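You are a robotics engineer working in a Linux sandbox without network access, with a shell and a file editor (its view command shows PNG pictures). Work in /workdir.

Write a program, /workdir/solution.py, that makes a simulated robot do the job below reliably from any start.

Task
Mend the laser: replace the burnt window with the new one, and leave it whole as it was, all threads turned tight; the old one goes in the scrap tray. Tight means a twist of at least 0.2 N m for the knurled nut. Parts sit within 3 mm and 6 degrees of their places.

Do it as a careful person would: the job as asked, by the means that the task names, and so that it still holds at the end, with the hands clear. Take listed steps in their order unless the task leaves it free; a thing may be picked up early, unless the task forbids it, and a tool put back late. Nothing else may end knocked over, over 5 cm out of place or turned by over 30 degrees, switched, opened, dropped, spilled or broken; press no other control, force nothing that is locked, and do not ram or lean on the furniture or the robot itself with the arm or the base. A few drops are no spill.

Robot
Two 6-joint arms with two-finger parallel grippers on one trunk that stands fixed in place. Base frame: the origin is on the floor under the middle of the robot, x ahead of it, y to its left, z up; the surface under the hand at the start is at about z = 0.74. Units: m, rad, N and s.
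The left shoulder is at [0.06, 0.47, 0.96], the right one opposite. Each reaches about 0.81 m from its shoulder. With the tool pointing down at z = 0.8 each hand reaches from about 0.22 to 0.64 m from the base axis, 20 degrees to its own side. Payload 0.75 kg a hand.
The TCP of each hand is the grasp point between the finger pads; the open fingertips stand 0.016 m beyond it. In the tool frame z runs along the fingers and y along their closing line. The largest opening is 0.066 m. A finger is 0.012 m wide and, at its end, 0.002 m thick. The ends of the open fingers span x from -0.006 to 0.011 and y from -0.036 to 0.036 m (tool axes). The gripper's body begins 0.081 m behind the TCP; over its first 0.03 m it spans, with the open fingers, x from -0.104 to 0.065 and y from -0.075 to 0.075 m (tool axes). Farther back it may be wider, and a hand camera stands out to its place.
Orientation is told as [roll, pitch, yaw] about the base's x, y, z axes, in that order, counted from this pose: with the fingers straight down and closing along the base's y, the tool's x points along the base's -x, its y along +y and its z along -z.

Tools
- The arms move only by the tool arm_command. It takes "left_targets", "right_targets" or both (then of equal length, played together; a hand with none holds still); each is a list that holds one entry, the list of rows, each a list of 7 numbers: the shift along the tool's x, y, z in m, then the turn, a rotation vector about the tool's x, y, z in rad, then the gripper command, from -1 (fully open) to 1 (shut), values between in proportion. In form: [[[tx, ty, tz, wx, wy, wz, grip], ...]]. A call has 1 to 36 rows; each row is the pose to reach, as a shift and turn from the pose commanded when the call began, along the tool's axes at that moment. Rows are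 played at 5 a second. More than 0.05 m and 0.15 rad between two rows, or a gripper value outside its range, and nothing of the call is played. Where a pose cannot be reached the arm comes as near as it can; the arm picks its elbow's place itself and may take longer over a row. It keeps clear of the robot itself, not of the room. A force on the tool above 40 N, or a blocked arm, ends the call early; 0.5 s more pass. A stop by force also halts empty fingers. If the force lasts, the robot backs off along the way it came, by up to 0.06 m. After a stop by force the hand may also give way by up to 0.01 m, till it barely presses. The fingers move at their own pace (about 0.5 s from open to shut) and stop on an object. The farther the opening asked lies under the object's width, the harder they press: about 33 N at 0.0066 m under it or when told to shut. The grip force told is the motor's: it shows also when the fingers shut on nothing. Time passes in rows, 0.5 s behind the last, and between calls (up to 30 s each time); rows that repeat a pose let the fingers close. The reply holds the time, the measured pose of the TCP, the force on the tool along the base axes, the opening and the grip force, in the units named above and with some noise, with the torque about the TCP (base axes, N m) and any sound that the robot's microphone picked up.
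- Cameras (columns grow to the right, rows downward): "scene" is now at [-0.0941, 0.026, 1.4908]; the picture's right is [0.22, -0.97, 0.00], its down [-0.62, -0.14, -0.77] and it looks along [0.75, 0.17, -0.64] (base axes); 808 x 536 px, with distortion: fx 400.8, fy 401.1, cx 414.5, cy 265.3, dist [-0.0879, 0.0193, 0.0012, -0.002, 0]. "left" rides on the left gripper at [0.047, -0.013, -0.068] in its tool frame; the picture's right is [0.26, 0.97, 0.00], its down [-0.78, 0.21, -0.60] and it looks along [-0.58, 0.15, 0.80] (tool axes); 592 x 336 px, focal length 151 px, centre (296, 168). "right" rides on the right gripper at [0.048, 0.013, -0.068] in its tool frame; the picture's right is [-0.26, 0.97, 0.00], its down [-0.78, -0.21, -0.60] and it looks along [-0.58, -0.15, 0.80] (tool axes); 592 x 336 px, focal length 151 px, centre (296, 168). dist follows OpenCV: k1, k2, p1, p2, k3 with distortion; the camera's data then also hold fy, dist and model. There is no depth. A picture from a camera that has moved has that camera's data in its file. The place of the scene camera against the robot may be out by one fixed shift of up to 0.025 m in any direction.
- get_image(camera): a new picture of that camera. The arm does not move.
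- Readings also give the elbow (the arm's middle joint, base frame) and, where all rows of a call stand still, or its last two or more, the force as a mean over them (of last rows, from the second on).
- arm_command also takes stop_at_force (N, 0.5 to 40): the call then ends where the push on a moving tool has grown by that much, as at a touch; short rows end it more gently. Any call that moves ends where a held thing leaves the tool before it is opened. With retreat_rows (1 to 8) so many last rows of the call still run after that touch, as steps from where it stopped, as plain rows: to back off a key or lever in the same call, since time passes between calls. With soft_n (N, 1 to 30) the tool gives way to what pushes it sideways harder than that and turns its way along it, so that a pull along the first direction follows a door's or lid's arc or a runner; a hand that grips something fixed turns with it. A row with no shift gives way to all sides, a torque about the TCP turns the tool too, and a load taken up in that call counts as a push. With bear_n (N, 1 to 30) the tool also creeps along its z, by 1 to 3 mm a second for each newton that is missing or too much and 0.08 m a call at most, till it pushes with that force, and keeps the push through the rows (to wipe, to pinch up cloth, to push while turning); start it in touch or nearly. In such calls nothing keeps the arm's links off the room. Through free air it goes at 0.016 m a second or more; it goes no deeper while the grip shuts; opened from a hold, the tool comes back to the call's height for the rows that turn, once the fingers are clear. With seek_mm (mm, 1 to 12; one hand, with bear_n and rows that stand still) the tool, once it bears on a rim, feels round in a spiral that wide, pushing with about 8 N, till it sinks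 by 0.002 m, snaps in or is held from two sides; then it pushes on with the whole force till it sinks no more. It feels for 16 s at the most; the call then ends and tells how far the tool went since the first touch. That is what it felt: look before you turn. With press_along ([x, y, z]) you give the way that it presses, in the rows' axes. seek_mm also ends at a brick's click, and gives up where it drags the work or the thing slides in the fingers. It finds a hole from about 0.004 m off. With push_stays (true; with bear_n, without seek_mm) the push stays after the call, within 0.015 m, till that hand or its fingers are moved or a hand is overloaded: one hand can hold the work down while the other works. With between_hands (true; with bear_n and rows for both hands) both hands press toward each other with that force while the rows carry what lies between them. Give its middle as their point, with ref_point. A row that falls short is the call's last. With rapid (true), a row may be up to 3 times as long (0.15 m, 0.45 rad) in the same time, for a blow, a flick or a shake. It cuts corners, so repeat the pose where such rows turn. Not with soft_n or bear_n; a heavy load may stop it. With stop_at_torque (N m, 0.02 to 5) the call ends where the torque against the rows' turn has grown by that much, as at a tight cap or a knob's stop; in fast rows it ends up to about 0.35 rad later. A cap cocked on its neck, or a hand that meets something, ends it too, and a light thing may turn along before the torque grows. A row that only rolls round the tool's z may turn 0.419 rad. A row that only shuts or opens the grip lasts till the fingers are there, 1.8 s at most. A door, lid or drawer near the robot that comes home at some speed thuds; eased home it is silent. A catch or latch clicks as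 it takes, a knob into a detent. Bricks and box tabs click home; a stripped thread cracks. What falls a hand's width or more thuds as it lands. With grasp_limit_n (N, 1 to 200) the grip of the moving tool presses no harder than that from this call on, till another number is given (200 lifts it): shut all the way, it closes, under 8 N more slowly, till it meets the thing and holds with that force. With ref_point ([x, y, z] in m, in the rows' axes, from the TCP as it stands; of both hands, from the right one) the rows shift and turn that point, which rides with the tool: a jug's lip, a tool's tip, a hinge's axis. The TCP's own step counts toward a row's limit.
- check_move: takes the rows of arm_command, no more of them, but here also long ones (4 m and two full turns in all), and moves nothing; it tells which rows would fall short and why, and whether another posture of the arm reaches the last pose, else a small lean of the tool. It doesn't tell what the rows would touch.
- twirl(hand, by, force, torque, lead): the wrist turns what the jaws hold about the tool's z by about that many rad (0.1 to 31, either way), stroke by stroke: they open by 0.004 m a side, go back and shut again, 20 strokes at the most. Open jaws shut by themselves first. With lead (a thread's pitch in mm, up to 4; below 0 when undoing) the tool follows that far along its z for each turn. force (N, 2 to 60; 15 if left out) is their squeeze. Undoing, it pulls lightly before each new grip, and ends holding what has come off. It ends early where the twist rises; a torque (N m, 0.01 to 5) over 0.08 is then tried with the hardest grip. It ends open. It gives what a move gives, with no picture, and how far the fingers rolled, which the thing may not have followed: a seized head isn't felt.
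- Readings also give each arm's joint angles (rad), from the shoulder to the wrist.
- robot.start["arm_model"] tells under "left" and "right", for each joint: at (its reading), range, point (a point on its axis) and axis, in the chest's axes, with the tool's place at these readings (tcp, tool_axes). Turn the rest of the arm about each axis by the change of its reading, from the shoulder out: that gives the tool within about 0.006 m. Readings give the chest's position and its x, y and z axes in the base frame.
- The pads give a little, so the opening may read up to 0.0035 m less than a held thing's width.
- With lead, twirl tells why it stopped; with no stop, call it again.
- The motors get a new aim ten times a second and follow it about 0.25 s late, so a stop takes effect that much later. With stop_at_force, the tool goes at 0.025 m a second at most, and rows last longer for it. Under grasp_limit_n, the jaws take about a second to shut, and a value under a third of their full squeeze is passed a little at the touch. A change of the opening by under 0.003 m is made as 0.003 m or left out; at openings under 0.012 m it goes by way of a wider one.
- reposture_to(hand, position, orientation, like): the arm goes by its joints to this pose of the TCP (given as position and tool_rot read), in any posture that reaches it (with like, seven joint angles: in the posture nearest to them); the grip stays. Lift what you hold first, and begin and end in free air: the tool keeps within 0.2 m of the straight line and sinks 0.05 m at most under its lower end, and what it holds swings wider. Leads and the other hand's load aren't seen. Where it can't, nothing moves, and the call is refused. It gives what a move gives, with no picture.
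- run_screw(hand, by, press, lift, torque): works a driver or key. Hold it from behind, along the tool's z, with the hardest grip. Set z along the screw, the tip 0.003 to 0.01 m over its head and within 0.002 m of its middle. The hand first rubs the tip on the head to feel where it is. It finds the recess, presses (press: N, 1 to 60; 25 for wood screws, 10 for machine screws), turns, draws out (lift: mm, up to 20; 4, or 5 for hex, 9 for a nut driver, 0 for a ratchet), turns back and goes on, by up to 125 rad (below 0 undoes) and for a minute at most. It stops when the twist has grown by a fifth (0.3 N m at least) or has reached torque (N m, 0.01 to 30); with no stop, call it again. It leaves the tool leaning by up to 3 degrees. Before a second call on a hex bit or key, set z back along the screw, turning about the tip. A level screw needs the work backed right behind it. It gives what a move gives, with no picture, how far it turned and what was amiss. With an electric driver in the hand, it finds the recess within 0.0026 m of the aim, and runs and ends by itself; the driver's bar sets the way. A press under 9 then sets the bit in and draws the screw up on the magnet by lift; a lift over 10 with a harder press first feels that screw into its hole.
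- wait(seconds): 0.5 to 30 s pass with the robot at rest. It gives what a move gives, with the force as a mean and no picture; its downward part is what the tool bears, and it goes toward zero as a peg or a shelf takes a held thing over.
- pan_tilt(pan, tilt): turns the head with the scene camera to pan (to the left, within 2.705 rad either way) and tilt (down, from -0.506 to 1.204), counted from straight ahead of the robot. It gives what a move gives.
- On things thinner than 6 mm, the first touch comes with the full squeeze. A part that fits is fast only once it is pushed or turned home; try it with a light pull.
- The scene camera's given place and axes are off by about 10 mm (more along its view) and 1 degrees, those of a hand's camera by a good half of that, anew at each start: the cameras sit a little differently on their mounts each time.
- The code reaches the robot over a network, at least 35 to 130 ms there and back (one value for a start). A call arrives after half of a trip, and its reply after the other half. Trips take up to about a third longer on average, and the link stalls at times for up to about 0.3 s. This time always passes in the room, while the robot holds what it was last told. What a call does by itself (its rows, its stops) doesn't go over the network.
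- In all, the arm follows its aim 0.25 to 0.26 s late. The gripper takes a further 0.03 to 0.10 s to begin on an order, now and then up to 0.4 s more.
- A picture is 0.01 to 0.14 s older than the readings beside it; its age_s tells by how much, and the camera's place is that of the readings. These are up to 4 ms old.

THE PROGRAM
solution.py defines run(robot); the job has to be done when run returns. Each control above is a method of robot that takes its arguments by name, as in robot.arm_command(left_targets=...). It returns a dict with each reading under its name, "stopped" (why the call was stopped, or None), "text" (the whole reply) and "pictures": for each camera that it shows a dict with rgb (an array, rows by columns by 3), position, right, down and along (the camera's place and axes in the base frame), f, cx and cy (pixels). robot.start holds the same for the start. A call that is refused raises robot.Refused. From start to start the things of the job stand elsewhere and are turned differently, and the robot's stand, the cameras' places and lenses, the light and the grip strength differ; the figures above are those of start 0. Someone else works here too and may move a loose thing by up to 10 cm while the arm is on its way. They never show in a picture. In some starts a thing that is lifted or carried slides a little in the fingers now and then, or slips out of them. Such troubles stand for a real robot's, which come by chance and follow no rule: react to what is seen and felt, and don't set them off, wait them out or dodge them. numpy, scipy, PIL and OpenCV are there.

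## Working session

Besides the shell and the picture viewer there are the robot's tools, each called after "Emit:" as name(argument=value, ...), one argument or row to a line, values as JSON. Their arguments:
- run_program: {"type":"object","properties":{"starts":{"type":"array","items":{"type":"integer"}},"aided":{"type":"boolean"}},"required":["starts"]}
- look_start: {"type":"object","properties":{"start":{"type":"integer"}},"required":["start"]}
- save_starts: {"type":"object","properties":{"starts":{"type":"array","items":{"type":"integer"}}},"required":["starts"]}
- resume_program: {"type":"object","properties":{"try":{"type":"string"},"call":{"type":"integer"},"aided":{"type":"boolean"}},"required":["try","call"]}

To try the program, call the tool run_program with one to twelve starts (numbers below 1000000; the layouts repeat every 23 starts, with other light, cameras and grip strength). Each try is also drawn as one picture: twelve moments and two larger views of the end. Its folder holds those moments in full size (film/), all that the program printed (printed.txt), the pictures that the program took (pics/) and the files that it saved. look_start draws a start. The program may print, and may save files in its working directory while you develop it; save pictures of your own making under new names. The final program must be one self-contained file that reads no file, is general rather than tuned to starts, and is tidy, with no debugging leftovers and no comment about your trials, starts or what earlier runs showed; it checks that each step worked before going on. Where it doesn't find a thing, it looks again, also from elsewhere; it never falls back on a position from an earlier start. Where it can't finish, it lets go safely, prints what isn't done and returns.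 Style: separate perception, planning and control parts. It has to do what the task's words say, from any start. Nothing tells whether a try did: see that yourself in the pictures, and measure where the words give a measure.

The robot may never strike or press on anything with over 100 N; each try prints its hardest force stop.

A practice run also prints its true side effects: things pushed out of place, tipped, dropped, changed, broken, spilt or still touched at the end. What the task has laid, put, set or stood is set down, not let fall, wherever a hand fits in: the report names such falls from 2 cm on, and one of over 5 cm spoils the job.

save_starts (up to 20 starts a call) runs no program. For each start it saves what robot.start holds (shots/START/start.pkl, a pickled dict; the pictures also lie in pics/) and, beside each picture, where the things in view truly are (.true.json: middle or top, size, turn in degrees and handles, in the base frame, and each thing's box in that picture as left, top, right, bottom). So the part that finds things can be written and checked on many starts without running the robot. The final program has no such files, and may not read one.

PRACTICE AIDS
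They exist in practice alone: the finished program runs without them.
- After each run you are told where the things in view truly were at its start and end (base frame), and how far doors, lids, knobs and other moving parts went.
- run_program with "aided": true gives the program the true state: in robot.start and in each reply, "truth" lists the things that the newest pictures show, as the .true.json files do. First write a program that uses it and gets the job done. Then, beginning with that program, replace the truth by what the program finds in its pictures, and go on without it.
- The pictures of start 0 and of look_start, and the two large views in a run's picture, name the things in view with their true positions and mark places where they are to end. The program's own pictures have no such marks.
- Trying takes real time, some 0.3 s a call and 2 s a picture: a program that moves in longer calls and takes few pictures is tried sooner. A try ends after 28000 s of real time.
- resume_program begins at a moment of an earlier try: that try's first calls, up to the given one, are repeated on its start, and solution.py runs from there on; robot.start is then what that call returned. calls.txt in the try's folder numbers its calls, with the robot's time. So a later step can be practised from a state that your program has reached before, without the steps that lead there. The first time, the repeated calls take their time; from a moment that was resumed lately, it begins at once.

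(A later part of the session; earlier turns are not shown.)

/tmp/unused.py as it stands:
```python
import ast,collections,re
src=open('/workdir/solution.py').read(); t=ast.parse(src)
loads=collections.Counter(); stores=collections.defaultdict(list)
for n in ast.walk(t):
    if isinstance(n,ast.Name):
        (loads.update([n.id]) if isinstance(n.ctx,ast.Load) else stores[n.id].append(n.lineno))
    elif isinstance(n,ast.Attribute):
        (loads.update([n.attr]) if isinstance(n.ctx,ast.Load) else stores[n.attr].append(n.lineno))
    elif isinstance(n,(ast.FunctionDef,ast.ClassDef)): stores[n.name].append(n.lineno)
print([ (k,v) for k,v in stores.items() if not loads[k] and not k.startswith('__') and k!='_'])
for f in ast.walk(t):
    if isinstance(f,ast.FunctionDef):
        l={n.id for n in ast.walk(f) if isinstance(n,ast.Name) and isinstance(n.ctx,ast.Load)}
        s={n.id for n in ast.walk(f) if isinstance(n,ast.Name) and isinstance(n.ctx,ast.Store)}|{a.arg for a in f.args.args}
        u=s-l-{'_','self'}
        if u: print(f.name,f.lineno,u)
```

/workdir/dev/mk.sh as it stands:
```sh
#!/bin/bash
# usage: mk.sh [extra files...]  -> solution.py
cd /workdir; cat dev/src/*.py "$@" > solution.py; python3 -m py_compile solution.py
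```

```bash
cd /workdir; awk '/== STEP put on the nozzle/,/== STEP screw the left/' runs/072_start478/log.txt | grep -v -E "   fit|image" | cut -c1-200 | sed -n 1,80p; grep "tray" runs/072_start478/log.txt
```

```text
== STEP put on the nozzle t=848 real=877
#456 t849 arm l 2r [0. 0. 0.] g-0.80  p[443.8  21.8 905. ] r[ 2.9 13.5 92. ] F[10.4 -8.8 -1.2] T[-3.  7. -2.] w60.0 gf0.0  
#457 t851 arm l 4r [ 3.7  1.1 -7.1] g-0.80  p[442.7  19.2 914.6] r[ 2.5 14.2 91.6] F[ 11.  -10.3   1.4] T[18. 19. -9.] w60.0 gf0.0  
#458 t853 arm l 10r [  1.4  11.9 -64. ] g-0.80  p[433.1  32.5 978.5] r[ 2.2 14.1 91.7] F[-8.9  7.4 -6.1] T[-15. -21.   4.] w60.0 gf0.1  
#459 t855 arm l 7r [-15.2  -0.3  62.1] g-0.80  p[432.6  32.  916.5] r[ 2.1 14.6 91.3] F[ 11.9 -12.    2.4] T[28. 18. -4.] w60.0 gf0.0  
#460 t858 arm l 10r [  3.7  14.2 -62.2] g-0.80  p[419.9  45.1 978.2] r[ 2.3 14.3 91.3] F[ 2.8 -3.6  1.7] T[14. 21. -7.] w60.0 gf0.1  
#461 t860 arm l 7r [-20.1   2.1  63.2] g-0.80  p[416.1  47.8 914.5] r[ 2.2 14.7 91.2] F[10.4 -9.3  2.3] T[28. 16. -5.] w60.0 gf0.0  
#462 t865 arm l 21r [-287.7   68.   -81.2] g-0.80  p[346.5 343.6 926.6] r[ 0.6 15.6 90.3] F[ 5.9 -1.5  3.4] T[-6. 18. -3.] w60.0 gf0.0  
#463 t867 arm l 11r [-22.7  -1.8  82.8] g-0.80  p[344.7 343.7 837.2] r[ 1.6 15.1 90.8] F[ 3.9 -0.7 -2.7] T[ -5. -13.   8.] w60.0 gf0.1  
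  found [343.1 316.  739.9] [-0.3 -0.5 -0.7] []
  tray True [454.3 279.6 734.8] [-0.3 -0.3  0.5]
#465 t871 arm l 13r [-0.7 -0.8 51.1] g-0.80  p[344.8 331.2 787.8] r[ 1.3 15.2 90.9] F[ 4.4 -0.9 -2. ] T[-1. -1.  0.] w60.0 gf0.0  
  settle True 0 [-0.9  0.1 -0.2] [ 0.   0.2 -0.1] st 0.302
  found [342.8 316.9 739.5] [-0.2 -0.7 -0.5] []
#467 t875 arm l 14r [-0.6 -1.8 29.7] g-0.80  p[342.9 324.4 758.3] r[ 1.4 15.1 91.1] F[ 0.3  0.6 -2. ] T[-3. 18. -9.] w60.0 gf0.0  
  settle True 0 [ 0.8  0.2 -0.2] [ 0.1 -0.1 -0.1] st 0.302
#468 t876 arm l 2r [0. 0. 0.] g1.00  p[343.2 324.1 758.4] r[ 1.3 15.1 91.1] F[ 3.1 -1.  -0.1] T[ 9. 34. -8.] w43.8 gf33.2  
  grip 43.8 [ 0.5  0.5 -0.3] 2
#469 t879 arm l 12r [  9.   -3.9 -24.9] g1.00  p[346.4 324.2 782.3] r[ 0.5 15.1 91. ] F[-4.7  1.9 -5.5] T[ 1. -8.  3.] w43.8 gf32.2  
  held [345.7 316.8 763.4] [-0.4 -1.6 -0.3] in [ 2.6  0.1 18.6] []
= pick left done in 15
#472 t882 arm l 10r [  7.9   0.2 -26.8] g1.00  p[344.7 324.  808.1] r[ 0.9 15.1 91.1] F[-0.8  1.6 -7.5] T[-4. -2.  5.] w43.8 gf32.5  
#473 t885 arm l 13r [  27.3    2.5 -101.4] g1.00  p[343.6 324.2 913.2] r[ 1.  15.1 91. ] F[-3.2  1.1 -9.3] T[  9. -16.  -1.] w43.8 gf32.9  
#474 t888 arm l 22r [296.8 -57.1  78.4] g1.00  p[363.6 237.7 915.6] r[ 1.1 15.3 91.3] F[ 3.2 -1.   1.5] T[ 3. 24. -2.] w0.0 gf25.8 stopped in row 5 (left hand): the held thing left the tool; the comma
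!! TROUBLE in put_on: it slipped out of the fingers
PRINT Could not yet put on the nozzle: it slipped out of the fingers.
#475 t888 arm l 1r [ 0. -0. -0.] g1.00  p[363.6 237.8 915.6] r[ 1.1 15.3 91.3] F[ 2.8 -1.   2.2] T[ 6. 26. -1.] w0.0 gf25.4  
-- RECOVER state04_475
#476 t890 arm l 2r [ 0. -0. -0.] g-1.00  p[363.5 237.9 915.4] r[ 1.1 15.2 91.3] F[ 2.1 -0.9  2.1] T[ 2. 27. -3.] w65.9 gf0.1  
#477 t891 arm r 2r [ 0. -0.  0.] g-1.00  p[ 287.  -425.9 1055.3] r[ 0.5  0.6 -4.4] F[-1.6 -0.8 -2.2] T[  6. -16.  -1.] w65.9 gf0.0  
#478 t896 arm l 20r [-140.4   72.8 -179.9] g-1.00  p[ 287.5  420.5 1052. ] r[-1.1  0.5  1. ] F[-6.8  2.4 -6.9] T[-17. -28.  -3.] w65.9 gf0.0  
= search scrap tray [463.3 283.8 740. ] [ 0.   0.  -8.2] []
= search nozzle [379.9 289.7 740. ] [ 0.   0.  -7.3] []
= search burnt window [459.7 283.4 740. ] [ 0.   0.  -1.7] []
#483 t902 arm l 2r [-0.  0.  0.] g-0.88  p[ 288.3  420.4 1053.2] r[-1.1  0.4  1. ] F[-1.7 -0.3 -2.5] T[ -9. -14.   1.] w62.1 gf0.0  
#484 t906 arm l 17r [ -94.6 -134.1  135.1] g-0.88  p[384.8 287.2 914. ] r[-0.8  1.5 -5.7] F[ 0.2  0.6 -1.5] T[ 7. 29. -1.] w62.1 gf0.0  
#485 t908 arm l 10r [ 1.2  3.3 74.9] g-0.88  p[384.  287.3 842.7] r[-0.9  1.2 -6.1] F[ 6.6 -4.2  0.8] T[22. 27.  1.] w62.1 gf0.0  
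  found [378.5 286.6 741.1] [-0.3 -1.  -6.6] []
  tray True [469.8 279.1 733.6] [-0.   0.3 -6. ]
#487 t912 arm l 11r [ 1.  -1.6 48.8] g-0.88  p[383.7 286.3 795.3] r[-0.8  0.2 -5.2] F[ 6.6 -1.7  0.2] T[16. 24. -2.] w62.1 gf0.0  
  settle True 0 [-2.4  0.  -1.4] [ 0.1  0.1 -0.1] st 0.373
  found [378.6 287.5 741.2] [-0.2  0.4 -6.6] []
#489 t915 arm l 12r [-4.  -0.4 23.7] g-0.88  p[381.5 285.4 769.4] r[-0.8  1.6 -5.3] F[-0.6  0.5 -1. ] T[11. 28.  2.] w62.1 gf0.0  
  settle True 0 [ 0.8  1.5 -0.5] [ 0.1  0.  -0.1] st 0.375
#490 t918 arm l 9r [1.1 1.9 9.1] g-0.88  p[382.  287.  764.3] r[-0.8  1.8 -5.3] F[-1.6 -0.2  9.6] T[66. 34.  8.] w62.2 gf1.8  
#491 t919 arm l 5r [ 0.4 -1.1  3. ] g-0.88  p[383.5 286.1 764.3] r[-0.8  1.3 -5.1] F[-4.7  3.7 15.5] T[83. 50. 17.] w62.4 gf1.5  
  touch 0.4 2
#492 t923 arm l 15r [20.3 36.8  2.3] g-0.88  p[373.3 316.  764.7] r[-1.7 -0.1 -5.9] F[ 3.9 -6.5 10.1] T[19. 14. -5.] w62.1 gf0.2  
#493 t926 arm l 11r [ -1.4  -0.7 -39.2] g-0.88  p[366.9 323.7 794. ] r[-0.7  1.9 -5.4] F[ 2.6 -2.  -1.3] T[17. 27. -3.] w62.1 gf0.0  
= drag left done in 11
#494 t928 arm l 11r [  0.9  -0.8 -25.2] g-0.88  p[367.1 323.8 818.5] r[-0.8  1.6 -5.6] F[-4.8  2.4 -3.2] T[-15. -19.   3.] w62.1 gf0.0  
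#495 t931 arm l 12r [  2.9  -0.8 -99. ] g-0.88  p[367.2 323.7 917.5] r[-0.8  1.7 -5.3] F[-5.3  1.7 -4. ] T[-11.  -8.   0.] w62.1 gf0.2  
#496 t935 arm l 14r [  89.2   88.5 -130.8] g-0.88  p[ 287.8  422.2 1050.5] r[-0.6  0.8  1.1] F[-2.3  1.1 -1.7] T[-5. 19. -3.] w62.1 gf0.1  
#498 t937 arm l 2r [0. 0. 0.] g-1.00  p[ 287.9  422.2 1050.8] r[-0.6  0.7  1.1] F[-7.3  0.7 -6.7] T[ -9. -29.   0.] w65.9 gf0.1  
#499 t942 arm l 19r [ -89.1 -119.6  132.8] g-1.00  p[377.5 303.5 914.9] r[ 1.8  0.3 91.5] F[-6.   1.5 -3.7] T[ 8. -8. -5.] w65.9 gf0.1  
#500 t944 arm l 10r [-3.3  0.3 66.4] g-1.00  p[379.7 303.9 851.6] r[ 1.1  0.4 91.1] F[ 5.  -4.2  1.3] T[10. 16.  6.] w65.9 gf0.0  
= inspect [378. 306. 740.] [  0.   0. -10.] -> 0.90 [375.5 302.6 741.3] [-0.3 -0.1 -6.8] []
= search nozzle [375.5 302.6 741.3] [-0.3 -0.1 -6.8] []
#502 t949 arm l 2r [0. 0. 0.] g-0.59  p[379.1 304.1 851.1] r[ 1.2  0.4 91.1] F[ 6.1 -2.4  0.4] T[ 8. 22. -2.] w52.0 gf0.1  
#503 t951 arm l 10r [ -0.1  -0.9 -26.9] g-0.59  p[377.5 305.9 875.7] r[ 1.5  0.3 91.5] F[-5.9  2.9 -3.7] T[-14. -25.   6.] w52.0 gf0.1  
#504 t954 arm l 10r [  0.2   0.9 -41.7] g-0.59  p[377.5 306.7 917.7] r[ 1.2  0.2 91.4] F[-5.1  3.2 -4.4] T[-17. -18.   2.] w52.0 gf0.1  
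#505 t956 arm l 9r [-24.2   0.2   2.6] g-0.59  p[379.6 329.1 918. ] r[ 0.9 15.4 84.6] F[ 6.  -1.9  3.7] T[12. 31. -8.] w52.0 gf0.1  
#506 t959 arm l 12r [-20.6  -0.8  79.6] g-0.59  p[379.8 327.9 835.1] r[ 1.3 15.3 84.8] F[ 6.9 -2.7  0.3] T[ 5. 16. -6.] w52.0 gf0.1  
  found [377.2 301.  742.1] [-0.4  0.  -6.8] []
  tray True [467.9 276.8 735.7] [-0.2  0.1 -6.4]
#508 t962 arm l 11r [ 0.7 -2.7 48.8] g-0.59  p[378.5 314.2 788.3] r[ 1.3 15.3 84.8] F[2.8 0.3 0. ] T[ 4. 16. -6.] w52.0 gf0.0  
  settle True 0 [ 0.7  1.6 -0.5] [ 0.1  0.1 -0. ] st 0.344
  found [377.1 302.  742. ] [-0.5  0.  -6.8] []
#510 t966 arm l 12r [-0.7 -3.9 28.7] g-0.59  p[377.7 309.2 758.5] r[ 1.4 15.3 84.5] F[-3.3  2.6  0.7] T[ 3. 25. -8.] w51.8 gf0.2  
  settle True 0 [0.4 0.1 0.1] [-0.1 -0.1  0.3] st 0.345
#511 t967 arm l 2r [-0.  0.  0.] g1.00  p[378.2 309.2 758.6] r[ 1.3 15.3 84.4] F[-4.6  2.1 -0.4] T[-9.  7.  3.] w43.8 gf32.9  
  grip 43.8 [-0.1  0.1  0. ] 2
#512 t970 arm l 11r [  8.   -4.3 -25.7] g1.00  p[380.1 308.  780.8] r[ 1.2 15.4 84.6] F[-3.6  1.7 -9.2] T[  6. -30.   8.] w43.8 gf33.1  
  held [379.1 301.1 764. ] [-0.6 -0.3 -6.6] in [ 2.5 -0.  18.5] []
= pick left done in 12
#514 t973 arm l 10r [  5.8   1.  -25.8] g1.00  p[379.2 309.6 806.7] r[ 1.1 15.2 84.5] F[-2.4  1.3 -9.2] T[-1. -3.  4.] w43.8 gf32.6  
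#515 t976 arm l 13r [  28.     2.8 -101.8] g1.00  p[378.5 310.  912.2] r[ 1.3 15.1 84.2] F[ 1.6  0.2 -5.8] T[  8.  33. -12.] w43.8 gf33.0  
#516 t980 arm l 19r [-143.5  -53.6  -38.8] g1.00  p[447.5 448.9 911.1] r[-0.4 15.4  1. ] F[-6.1  0.5 -6.5] T[ -9. -20.   4.] w43.8 gf33.4  
#517 t984 arm l 13r [-32.1  -1.1 122. ] g1.00  p[449.9 448.1 787.9] r[-0.6 15.3  1.3] F[ 5.5  0.3 -4. ] T[-1.  3.  5.] w43.8 gf32.9  
  held [442.9 448.3 768. ] [  2.3  -2.3 -89.8] in [ 1.8  0.  21.4] []
= search scrap tray [451.1 286.  740. ] [ 0.   0.  -0.2] []
== STEP put the burnt window into the scrap tray t=640 real=687
  tray True [448.5 281.7 735.5] [-0.2 -0.1  0.1]
= lay_in_tray left done in 16
  tray True [453.6 289.4 734.1] [-0.2 -0.1 -0.2]
  tray True [454.3 279.6 734.8] [-0.3 -0.3  0.5]
= search scrap tray [463.3 283.8 740. ] [ 0.   0.  -8.2] []
  tray True [469.8 279.1 733.6] [-0.   0.3 -6. ]
  tray True [467.9 276.8 735.7] [-0.2  0.1 -6.4]
== STEP leave the burnt window in the scrap tray t=1448 real=1482
= search scrap tray [472.9 279.5 740. ] [ 0.   0.  -8.4] []
PRINT The laser is mended, and the burnt window lies in the scrap tray.
```

View /workdir/runs/072_start478/film.png

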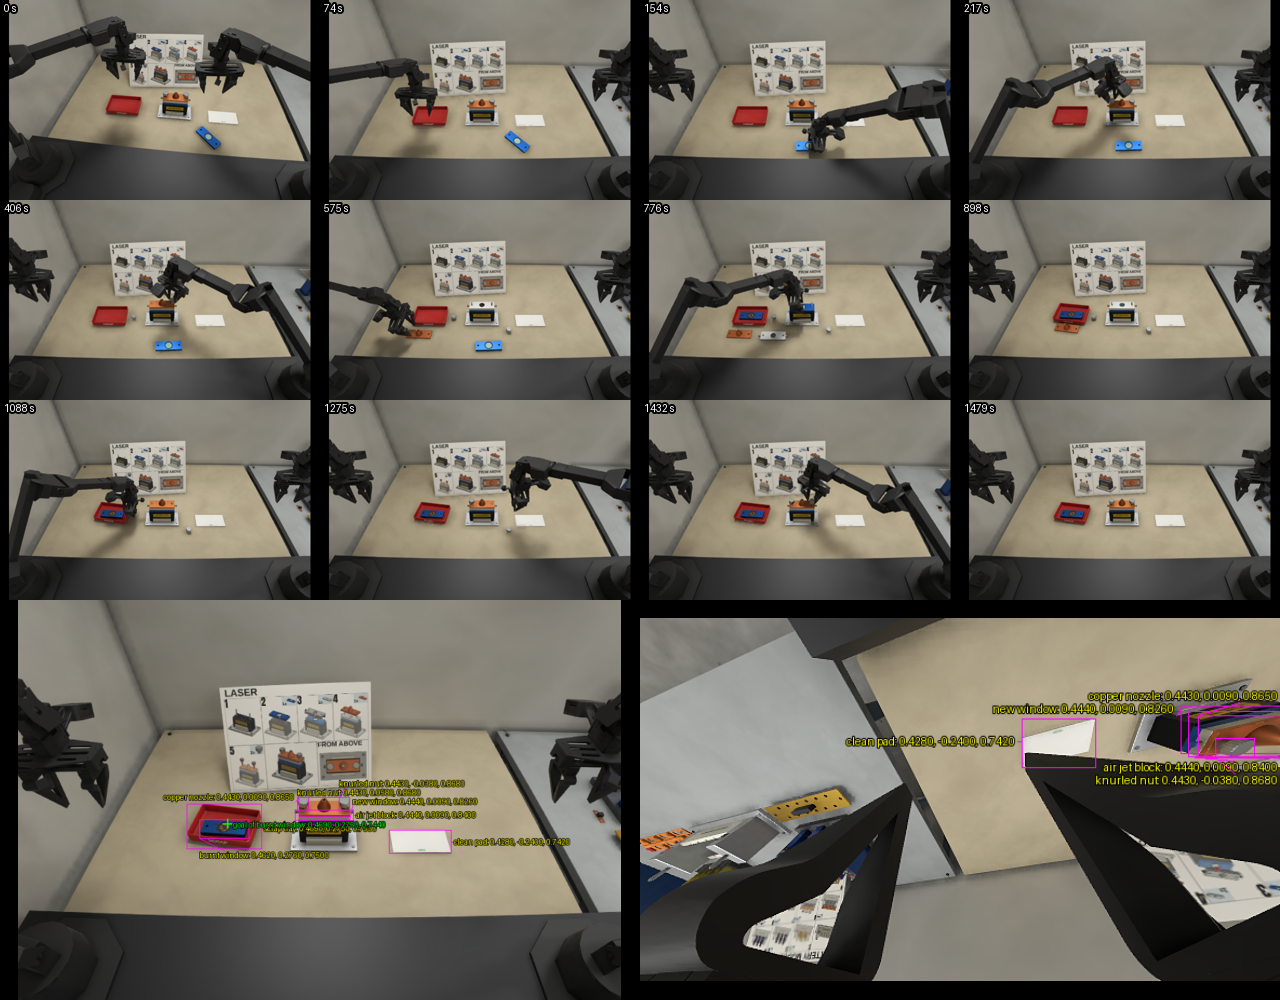

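```bash
cd /workdir; dev/mk.sh; awk 'length>120' solution.py | wc -l; python3 /tmp/unused.py | head -3; sed -n 1,50p solution.py; grep -n "#" solution.py | grep -v -E "# (====|----)" | cut -c1-150; cp solution.py dev/solution_073.py; rm -rf dev/src_073; cp -r dev/src dev/src_073
```

```text
0
[]
marks 138 {'eye'}
marks 166 {'eye'}
"""Replaces the burnt window of the laser.

The nuts, the nozzle and the air jet block come off and are parked on the
table, the burnt window goes into the scrap tray, and the laser is put together
again on the new window. The file holds, in this order: geometry, the shapes of
the things, perception, planning, control and the job itself.
"""

import itertools
from collections import namedtuple
from contextlib import suppress
from functools import lru_cache

import cv2
import numpy as np
from scipy.spatial import ConvexHull
from scipy.spatial.transform import Rotation

MM = 0.001
DEG = np.pi / 180
UP = np.array([0.0, 0.0, 1.0])
TOOL_DOWN = np.diag([-1.0, 1.0, -1.0])
HALF_TURN = np.diag([-1.0, -1.0, 1.0, 1.0])


class Trouble(Exception):
    """A step did not work out."""


class Blocked(Trouble):
    """An arm was stopped on its way."""


class Slipped(Trouble):
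    """The held thing has left the fingers."""


# ======================================================================
# Geometry
# ======================================================================

def turn(vector):
    return Rotation.from_rotvec(vector).as_matrix()


def turn_of(matrix):
    return Rotation.from_matrix(matrix).as_rotvec()


def pose(place=(0, 0, 0), axes=np.eye(3)):
39:# Geometry
245:# What the things look like. Each has its origin in the middle of its
246:# underside, z up and y along its length.
287:# How well colours match; they come as redness, blueness and brightness against the table.
317:# bulk: hulls that enclose it; half: half the outline; level: the height at which its colour is looked
318:# for; width: what the fingers read on it; tips: how far over its underside the fingertips hold it.
325:# The marks of a nut spread evenly, and its bore, to tell which way up it lies.
341:# The tilt at which a nut rests on the rims of its neck and its head.
370:# A finger in the tool frame, y counted outward from its pad: the two corners
371:# of its end, then points on its far edge and on its back.
377:# The near face of the gripper's body: its rail, the bracket that crosses it, and the camera.
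410:# Perception: fitting shapes to the edges in a picture
430:        # Edges are looked for in the three colours and in the hue, which parts steel from shadow.
620:# Perception: finding things by their colour, and the cameras on the hands
629:    # Beyond these cells are the leaflet, with its pictures of the parts, and the next table.
749:    # A nut is too small to tell its distance. In a flat line of sight, an error of pitch shows as one of height.
753:    # A nut may mirror the table, so its outline alone will do if that fits well.
813:    # The few marks of an upright nut also fit one that stands on its head, so that one gets a start.
910:# Planning: what an arm can reach
1043:# Planning: what lies where, how to grip it and where to put it
1046:# The tool's pose as seen from the middle of the pads' hold on a nut.
1049:# How far a hand that is at the table may lean: with its camera underneath, and with it on top.
1051:# The attitudes in which a nut may be let go, the most upright first.
1175:    # Where the body of a gripper may be: off the robot, the walls, the leaflet and the table.
1177:    # How much wider than a part the fingers open, and how far they keep from other things.
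1400:# Control: one arm
1403:# How fast each joint's lead is learnt: in free air, on the studs, against a stop.
1601:# Control: what a hand does with the parts
1717:        # Seen from above, the seams between the plates crowd together and would mislead the fit.
1721:        # What a held plate leaves in sight tells little about the height.
1837:        # The robot's platform overhangs the table.
2124:            # A landing on the stud's tip also shows whether the heights are read too high.
2169:# The job
2196:        except Exception as trouble:  # Whatever it is, the hands still have to let go safely.
2346:                remedies.reverse()  # It needs room to fall.
```

Emit:
run_program(
  starts=[483,484,485,486,487,489,490,491,492,493,494,495],
)

```text
start 483: the program ran to its end; ended at 1673 s after 854 calls; force stops 0; side effects: none; picture: runs/073_start483/film.png
truly, at the start (base frame, m): new window middle [0.55, -0.143, 0.746], turned 44.0 degrees; air jet block middle [0.443, 0.01, 0.84], turned -90.0 degrees; copper nozzle middle [0.443, 0.01, 0.865], turned -90.0 degrees; knurled nut middle [0.443, 0.058, 0.868], turned -90.0 degrees; knurled nut middle [0.443, -0.038, 0.868], turned -90.0 degrees; burnt window middle [0.443, 0.01, 0.826], turned -90.0 degrees; scrap tray top [0.448, 0.28, 0.744], turned -90.0 degrees; scrap tray middle [0.448, 0.28, 0.755], turned -90.0 degrees; clean pad middle [0.428, -0.24, 0.742], turned -90.0 degrees; leaflet middle [0.751, 0.091, 0.873], turned -86.0 degrees
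truly, at the end (base frame, m): new window middle [0.443, 0.009, 0.826], turned -90.0 degrees; air jet block middle [0.444, 0.009, 0.84], turned -90.0 degrees; copper nozzle middle [0.443, 0.009, 0.865], turned -90.0 degrees; knurled nut middle [0.443, 0.058, 0.868], turned -61.0 degrees; knurled nut middle [0.443, -0.038, 0.868], turned 28.0 degrees; burnt window middle [0.45, 0.281, 0.75], turned -90.0 degrees; scrap tray top [0.448, 0.28, 0.744], turned -90.0 degrees; scrap tray middle [0.448, 0.28, 0.755], turned -90.0 degrees; clean pad middle [0.428, -0.24, 0.742], turned -90.0 degrees
Could not yet put on the new window: the new window is not where it was.
The left nut is tight at 0.48 N m.
The right nut is tight at 0.50 N m.
The laser is mended, and the burnt window lies in the scrap tray.

start 484: the program ran to its end; ended at 1372 s after 763 calls; force stops 0; side effects: none; picture: runs/073_start484/film.png
truly, at the start (base frame, m): new window middle [0.503, -0.221, 0.75], turned -97.0 degrees; air jet block middle [0.443, 0.01, 0.84], turned -90.0 degrees; copper nozzle middle [0.443, 0.01, 0.865], turned -90.0 degrees; knurled nut middle [0.443, 0.058, 0.868], turned -90.0 degrees; knurled nut middle [0.443, -0.038, 0.868], turned -90.0 degrees; burnt window middle [0.443, 0.01, 0.826], turned -90.0 degrees; scrap tray top [0.448, 0.28, 0.744], turned -90.0 degrees; clean pad middle [0.451, -0.198, 0.742], turned -79.0 degrees; scrap tray middle [0.448, 0.28, 0.755], turned -90.0 degrees
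truly, at the end (base frame, m): new window middle [0.444, 0.009, 0.826], turned -90.0 degrees; air jet block middle [0.444, 0.009, 0.84], turned -90.0 degrees; copper nozzle middle [0.444, 0.009, 0.865], turned -90.0 degrees; knurled nut middle [0.443, 0.058, 0.868], turned 16.0 degrees; knurled nut middle [0.443, -0.038, 0.868], turned -109.0 degrees; burnt window middle [0.45, 0.28, 0.75], turned -90.0 degrees; scrap tray top [0.448, 0.28, 0.744], turned -90.0 degrees; scrap tray middle [0.448, 0.28, 0.755], turned -90.0 degrees; clean pad middle [0.45, -0.198, 0.742], turned -79.0 degrees
The left nut is tight at 0.44 N m.
The right nut is tight at 0.44 N m.
The laser is mended, and the burnt window lies in the scrap tray.

start 485: the program ran to its end; ended at 1011 s after 512 calls; force stops 2, the hardest at 41 N; side effects: none; picture: runs/073_start485/film.png
truly, at the start (base frame, m): new window middle [0.322, -0.173, 0.75], turned 57.0 degrees; air jet block middle [0.443, 0.01, 0.84], turned -90.0 degrees; copper nozzle middle [0.443, 0.01, 0.865], turned -90.0 degrees; knurled nut middle [0.443, 0.058, 0.868], turned -90.0 degrees; knurled nut middle [0.443, -0.038, 0.868], turned -90.0 degrees; burnt window middle [0.443, 0.01, 0.826], turned -90.0 degrees; scrap tray top [0.448, 0.28, 0.744], turned -90.0 degrees; clean pad middle [0.318, -0.115, 0.742], turned -92.0 degrees; scrap tray middle [0.448, 0.28, 0.755], turned -90.0 degrees; leaflet middle [0.713, -0.078, 0.873], turned -93.0 degrees
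truly, at the end (base frame, m): new window middle [0.31, 0.013, 0.746], turned 180.0 degrees; air jet block middle [0.335, 0.16, 0.747], turned -88.0 degrees; copper nozzle middle [0.334, 0.335, 0.758], turned -87.0 degrees; knurled nut middle [0.403, 0.434, 0.753], turned 106.0 degrees; knurled nut middle [0.431, -0.135, 0.753], turned -167.0 degrees; burnt window middle [0.578, 0.43, 0.746], turned -44.0 degrees; scrap tray top [0.47, 0.279, 0.744], turned -90.0 degrees; scrap tray middle [0.47, 0.279, 0.755], turned -90.0 degrees; clean pad middle [0.318, -0.115, 0.742], turned -92.0 degrees
Could not yet put the burnt window into the scrap tray: it slipped out of the fingers.
Could not yet put the burnt window into the scrap tray: something lies under the burnt window.
Could not yet put the burnt window into the scrap tray: the left arm did not get through.
Could not yet put the burnt window into the scrap tray: something lies under the burnt window.
Could not yet put the burnt window into the scrap tray: something lies under the burnt window.
Could not yet put the burnt window into the scrap tray: something lies under the burnt window.
Could not yet put the burnt window into the scrap tray: something lies under the burnt window.
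Stopped: something lies under the burnt window. Not done: put the burnt window into the scrap tray; put on the new window; put on the air jet block; put on the nozzle; screw the left nut tight; screw the right nut tight; leave the burnt window in the scrap tray.
While clearing away: something lies under the burnt window.

start 486: the program ran to its end; ended at 1396 s after 786 calls; force stops 0; side effects: none; picture: runs/073_start486/film.png
truly, at the start (base frame, m): new window middle [0.496, -0.105, 0.746], turned 8.0 degrees; air jet block middle [0.443, 0.01, 0.84], turned -90.0 degrees; copper nozzle middle [0.443, 0.01, 0.865], turned -90.0 degrees; knurled nut middle [0.443, 0.058, 0.868], turned -90.0 degrees; knurled nut middle [0.443, -0.038, 0.868], turned -90.0 degrees; burnt window middle [0.443, 0.01, 0.826], turned -90.0 degrees; scrap tray top [0.448, 0.28, 0.744], turned -90.0 degrees; clean pad middle [0.428, -0.24, 0.742], turned -90.0 degrees; scrap tray middle [0.448, 0.28, 0.755], turned -90.0 degrees
truly, at the end (base frame, m): new window middle [0.444, 0.009, 0.826], turned 90.0 degrees; air jet block middle [0.444, 0.009, 0.84], turned -90.0 degrees; copper nozzle middle [0.444, 0.01, 0.865], turned -90.0 degrees; knurled nut middle [0.443, 0.058, 0.868], turned 25.0 degrees; knurled nut middle [0.443, -0.038, 0.868], turned 31.0 degrees; burnt window middle [0.45, 0.277, 0.75], turned -90.0 degrees; scrap tray top [0.448, 0.28, 0.744], turned -90.0 degrees; scrap tray middle [0.448, 0.28, 0.755], turned -90.0 degrees; clean pad middle [0.428, -0.24, 0.742], turned -90.0 degrees
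The left nut is tight at 0.50 N m.
The right nut is tight at 0.45 N m.
The laser is mended, and the burnt window lies in the scrap tray.

start 487: the program ran to its end; ended at 1358 s after 770 calls; force stops 0; side effects: none; picture: runs/073_start487/film.png
truly, at the start (base frame, m): new window middle [0.439, -0.178, 0.75], turned 43.0 degrees; air jet block middle [0.443, 0.01, 0.84], turned -90.0 degrees; copper nozzle middle [0.443, 0.01, 0.865], turned -90.0 degrees; knurled nut middle [0.443, 0.058, 0.868], turned -90.0 degrees; knurled nut middle [0.443, -0.038, 0.868], turned -90.0 degrees; burnt window middle [0.443, 0.01, 0.826], turned -90.0 degrees; scrap tray top [0.448, 0.28, 0.744], turned -90.0 degrees; clean pad middle [0.429, -0.265, 0.742], turned -99.0 degrees; scrap tray middle [0.448, 0.28, 0.755], turned -90.0 degrees
truly, at the end (base frame, m): new window middle [0.444, 0.009, 0.826], turned -90.0 degrees; air jet block middle [0.444, 0.009, 0.84], turned -90.0 degrees; copper nozzle middle [0.443, 0.009, 0.865], turned -90.0 degrees; knurled nut middle [0.443, 0.058, 0.868], turned -155.0 degrees; knurled nut middle [0.443, -0.038, 0.868], turned -23.0 degrees; burnt window middle [0.451, 0.28, 0.75], turned -90.0 degrees; scrap tray top [0.448, 0.28, 0.744], turned -90.0 degrees; scrap tray middle [0.448, 0.28, 0.755], turned -90.0 degrees; clean pad middle [0.429, -0.265, 0.742], turned -99.0 degrees
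The left nut is tight at 0.43 N m.
The right nut is tight at 0.45 N m.
The laser is mended, and the burnt window lies in the scrap tray.

start 489: the program ran to its end; ended at 1316 s after 730 calls; force stops 0; side effects: none; picture: runs/073_start489/film.png
truly, at the start (base frame, m): new window middle [0.533, -0.06, 0.75], turned -177.0 degrees; air jet block middle [0.493, 0.11, 0.84], turned -90.0 degrees; copper nozzle middle [0.493, 0.11, 0.865], turned -90.0 degrees; knurled nut middle [0.493, 0.158, 0.868], turned -90.0 degrees; knurled nut middle [0.493, 0.062, 0.868], turned -90.0 degrees; burnt window middle [0.493, 0.11, 0.826], turned -90.0 degrees; scrap tray top [0.498, 0.38, 0.744], turned -90.0 degrees; scrap tray middle [0.498, 0.38, 0.755], turned -90.0 degrees; clean pad middle [0.539, -0.105, 0.742], turned -58.0 degrees; leaflet middle [0.775, 0.245, 0.873], turned -75.0 degrees
truly, at the end (base frame, m): new window middle [0.494, 0.109, 0.826], turned -90.0 degrees; air jet block middle [0.494, 0.109, 0.84], turned -90.0 degrees; copper nozzle middle [0.494, 0.109, 0.865], turned -90.0 degrees; knurled nut middle [0.493, 0.158, 0.868], turned 33.0 degrees; knurled nut middle [0.493, 0.062, 0.868], turned 61.0 degrees; burnt window middle [0.497, 0.383, 0.75], turned -89.0 degrees; scrap tray top [0.498, 0.38, 0.744], turned -90.0 degrees; scrap tray middle [0.498, 0.38, 0.755], turned -90.0 degrees
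Could not yet put on the nozzle: the nozzle is not where it was.
The left nut is tight at 0.45 N m.
The right nut is tight at 0.48 N m.
The laser is mended, and the burnt window lies in the scrap tray.

start 490: the program ran to its end; ended at 1365 s after 778 calls; force stops 0; side effects: none; picture: runs/073_start490/film.png
truly, at the start (base frame, m): new window middle [0.509, -0.223, 0.75], turned -152.0 degrees; air jet block middle [0.443, 0.01, 0.84], turned -90.0 degrees; copper nozzle middle [0.443, 0.01, 0.865], turned -90.0 degrees; knurled nut middle [0.443, 0.058, 0.868], turned -90.0 degrees; knurled nut middle [0.443, -0.038, 0.868], turned -90.0 degrees; burnt window middle [0.443, 0.01, 0.826], turned -90.0 degrees; scrap tray top [0.448, 0.28, 0.744], turned -90.0 degrees; scrap tray middle [0.448, 0.28, 0.755], turned -90.0 degrees; clean pad middle [0.523, -0.177, 0.742], turned -89.0 degrees
truly, at the end (base frame, m): new window middle [0.443, 0.009, 0.826], turned 91.0 degrees; air jet block middle [0.444, 0.009, 0.84], turned -90.0 degrees; copper nozzle middle [0.444, 0.009, 0.865], turned -90.0 degrees; knurled nut middle [0.443, 0.058, 0.868], turned 26.0 degrees; knurled nut middle [0.443, -0.038, 0.868], turned 25.0 degrees; burnt window middle [0.449, 0.283, 0.75], turned -89.0 degrees; scrap tray top [0.448, 0.28, 0.744], turned -90.0 degrees; scrap tray middle [0.448, 0.28, 0.755], turned -90.0 degrees
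The left nut is tight at 0.49 N m.
The right nut is tight at 0.50 N m.
The laser is mended, and the burnt window lies in the scrap tray.

start 491: the program ran to its end; ended at 1530 s after 843 calls; force stops 0; side effects: none; picture: runs/073_start491/film.png
truly, at the start (base frame, m): new window middle [0.517, -0.035, 0.746], turned 161.0 degrees; air jet block middle [0.443, 0.11, 0.84], turned -90.0 degrees; copper nozzle middle [0.443, 0.11, 0.865], turned -90.0 degrees; knurled nut middle [0.443, 0.158, 0.868], turned -90.0 degrees; knurled nut middle [0.443, 0.062, 0.868], turned -90.0 degrees; burnt window middle [0.443, 0.11, 0.826], turned -90.0 degrees; scrap tray top [0.448, 0.38, 0.744], turned -90.0 degrees; clean pad middle [0.428, -0.14, 0.742], turned -90.0 degrees; scrap tray middle [0.448, 0.38, 0.755], turned -90.0 degrees
truly, at the end (base frame, m): new window middle [0.444, 0.109, 0.826], turned -90.0 degrees; air jet block middle [0.444, 0.109, 0.84], turned -90.0 degrees; copper nozzle middle [0.444, 0.109, 0.865], turned -90.0 degrees; knurled nut middle [0.443, 0.158, 0.868], turned 34.0 degrees; knurled nut middle [0.443, 0.062, 0.868], turned 102.0 degrees; burnt window middle [0.449, 0.383, 0.75], turned -89.0 degrees; scrap tray top [0.448, 0.38, 0.744], turned -90.0 degrees; scrap tray middle [0.448, 0.38, 0.755], turned -90.0 degrees; clean pad middle [0.428, -0.14, 0.742], turned -90.0 degrees
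Could not yet put on the new window: it slipped out of the fingers.
The left nut is tight at 0.43 N m.
Could not yet screw the right nut tight: the right nut is not where it was.
Could not yet screw the right nut tight: the left arm did not get through.
The right nut is tight at 0.44 N m.
The laser is mended, and the burnt window lies in the scrap tray.

start 492: the program ran to its end; ended at 1368 s after 794 calls; force stops 0; side effects: none; picture: runs/073_start492/film.png
truly, at the start (base frame, m): new window middle [0.34, -0.082, 0.746], turned -77.0 degrees; air jet block middle [0.443, 0.01, 0.84], turned -90.0 degrees; copper nozzle middle [0.443, 0.01, 0.865], turned -90.0 degrees; knurled nut middle [0.443, 0.058, 0.868], turned -90.0 degrees; knurled nut middle [0.443, -0.038, 0.868], turned -90.0 degrees; burnt window middle [0.443, 0.01, 0.826], turned -90.0 degrees; scrap tray top [0.448, 0.28, 0.744], turned -90.0 degrees; clean pad middle [0.428, -0.24, 0.742], turned -90.0 degrees; leaflet middle [0.652, -0.024, 0.873], turned -96.0 degrees; scrap tray middle [0.448, 0.28, 0.755], turned -90.0 degrees
truly, at the end (base frame, m): new window middle [0.443, 0.009, 0.826], turned -90.0 degrees; air jet block middle [0.444, 0.009, 0.84], turned -90.0 degrees; copper nozzle middle [0.443, 0.009, 0.865], turned -90.0 degrees; knurled nut middle [0.443, 0.058, 0.868], turned 29.0 degrees; knurled nut middle [0.443, -0.038, 0.868], turned 32.0 degrees; burnt window middle [0.451, 0.28, 0.75], turned -91.0 degrees; scrap tray top [0.447, 0.28, 0.744], turned -90.0 degrees; scrap tray middle [0.447, 0.28, 0.755], turned -90.0 degrees; clean pad middle [0.428, -0.24, 0.742], turned -90.0 degrees
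The left nut is tight at 0.44 N m.
The right nut is tight at 0.44 N m.
The laser is mended, and the burnt window lies in the scrap tray.

start 493: the program ran to its end; ended at 1321 s after 722 calls; force stops 0; side effects: none; picture: runs/073_start493/film.png
truly, at the start (base frame, m): new window middle [0.327, -0.259, 0.75], turned -55.0 degrees; air jet block middle [0.443, 0.01, 0.84], turned -90.0 degrees; copper nozzle middle [0.443, 0.01, 0.865], turned -90.0 degrees; knurled nut middle [0.443, 0.058, 0.868], turned -90.0 degrees; knurled nut middle [0.443, -0.038, 0.868], turned -90.0 degrees; burnt window middle [0.443, 0.01, 0.826], turned -90.0 degrees; scrap tray top [0.448, 0.28, 0.744], turned -90.0 degrees; scrap tray middle [0.448, 0.28, 0.755], turned -90.0 degrees; clean pad middle [0.357, -0.203, 0.742], turned -103.0 degrees; leaflet middle [0.749, 0.096, 0.873], turned -75.0 degrees
truly, at the end (base frame, m): new window middle [0.443, 0.009, 0.826], turned -90.0 degrees; air jet block middle [0.444, 0.009, 0.84], turned -90.0 degrees; copper nozzle middle [0.444, 0.009, 0.865], turned -90.0 degrees; knurled nut middle [0.443, 0.058, 0.868], turned 24.0 degrees; knurled nut middle [0.443, -0.038, 0.868], turned 28.0 degrees; burnt window middle [0.45, 0.28, 0.75], turned -90.0 degrees; scrap tray top [0.448, 0.28, 0.744], turned -90.0 degrees; scrap tray middle [0.448, 0.28, 0.755], turned -90.0 degrees; clean pad middle [0.357, -0.203, 0.742], turned -103.0 degrees
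The left nut is tight at 0.45 N m.
The right nut is tight at 0.44 N m.
The laser is mended, and the burnt window lies in the scrap tray.

start 494: the program ran to its end; ended at 1469 s after 811 calls; force stops 0; side effects: none; picture: runs/073_start494/film.png
truly, at the start (base frame, m): new window middle [0.389, -0.183, 0.75], turned -59.0 degrees; air jet block middle [0.443, 0.01, 0.84], turned -90.0 degrees; copper nozzle middle [0.443, 0.01, 0.865], turned -90.0 degrees; knurled nut middle [0.443, 0.058, 0.868], turned -90.0 degrees; knurled nut middle [0.443, -0.038, 0.868], turned -90.0 degrees; burnt window middle [0.443, 0.01, 0.826], turned -90.0 degrees; scrap tray top [0.448, 0.28, 0.744], turned -90.0 degrees; clean pad middle [0.333, -0.21, 0.742], turned -111.0 degrees; scrap tray middle [0.448, 0.28, 0.755], turned -90.0 degrees
truly, at the end (base frame, m): new window middle [0.443, 0.01, 0.826], turned -90.0 degrees; air jet block middle [0.443, 0.009, 0.84], turned -91.0 degrees; copper nozzle middle [0.443, 0.009, 0.865], turned -91.0 degrees; knurled nut middle [0.443, 0.058, 0.868], turned 30.0 degrees; knurled nut middle [0.443, -0.038, 0.868], turned -73.0 degrees; burnt window middle [0.453, 0.279, 0.75], turned -91.0 degrees; scrap tray top [0.448, 0.28, 0.744], turned -90.0 degrees; scrap tray middle [0.448, 0.28, 0.755], turned -90.0 degrees; clean pad middle [0.333, -0.21, 0.742], turned -111.0 degrees
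The left nut is tight at 0.46 N m.
Could not yet screw the right nut tight: the right nut is not where it was.
The right nut is tight at 0.45 N m.
The laser is mended, and the burnt window lies in the scrap tray.

start 495: the program ran to its end; ended at 768 s after 445 calls; force stops 0; side effects: head burnt was dropped, not set down; picture: runs/073_start495/film.png
truly, at the start (base frame, m): new window middle [0.542, -0.178, 0.75], turned -111.0 degrees; air jet block middle [0.443, 0.01, 0.84], turned -90.0 degrees; copper nozzle middle [0.443, 0.01, 0.865], turned -90.0 degrees; knurled nut middle [0.443, 0.058, 0.868], turned -90.0 degrees; knurled nut middle [0.443, -0.038, 0.868], turned -90.0 degrees; burnt window middle [0.443, 0.01, 0.826], turned -90.0 degrees; scrap tray top [0.448, 0.28, 0.744], turned -90.0 degrees; scrap tray middle [0.448, 0.28, 0.755], turned -90.0 degrees; clean pad middle [0.533, -0.239, 0.742], turned -77.0 degrees
truly, at the end (base frame, m): new window middle [0.303, -0.027, 0.746], turned -91.0 degrees; air jet block middle [0.269, 0.156, 0.747], turned -91.0 degrees; copper nozzle middle [0.345, 0.222, 0.758], turned -99.0 degrees; knurled nut middle [0.382, 0.129, 0.753], turned 102.0 degrees; knurled nut middle [0.431, -0.137, 0.753], turned 13.0 degrees; burnt window middle [0.215, 0.536, 0.746], turned -71.0 degrees; scrap tray top [0.448, 0.28, 0.744], turned -90.0 degrees; scrap tray middle [0.448, 0.28, 0.755], turned -90.0 degrees; clean pad middle [0.534, -0.238, 0.742], turned -77.0 degrees
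Could not yet take off the nozzle: it slipped out of the fingers.
Could not yet put the burnt window into the scrap tray: it slipped out of the fingers.
Could not yet put the burnt window into the scrap tray: the scrap tray is not where it was.
Could not yet put the burnt window into the scrap tray: it slipped out of the fingers.
Could not yet put the burnt window into the scrap tray: no hand can get at the burnt window.
Could not yet put the burnt window into the scrap tray: no hand can get at the burnt window.
Could not yet put the burnt window into the scrap tray: no hand can get at the burnt window.
Could not yet put the burnt window into the scrap tray: no hand can get at the burnt window.
Stopped: no hand can get at the burnt window. Not done: put the burnt window into the scrap tray; put on the new window; put on the air jet block; put on the nozzle; screw the left nut tight; screw the right nut tight; leave the burnt window in the scrap tray.
```

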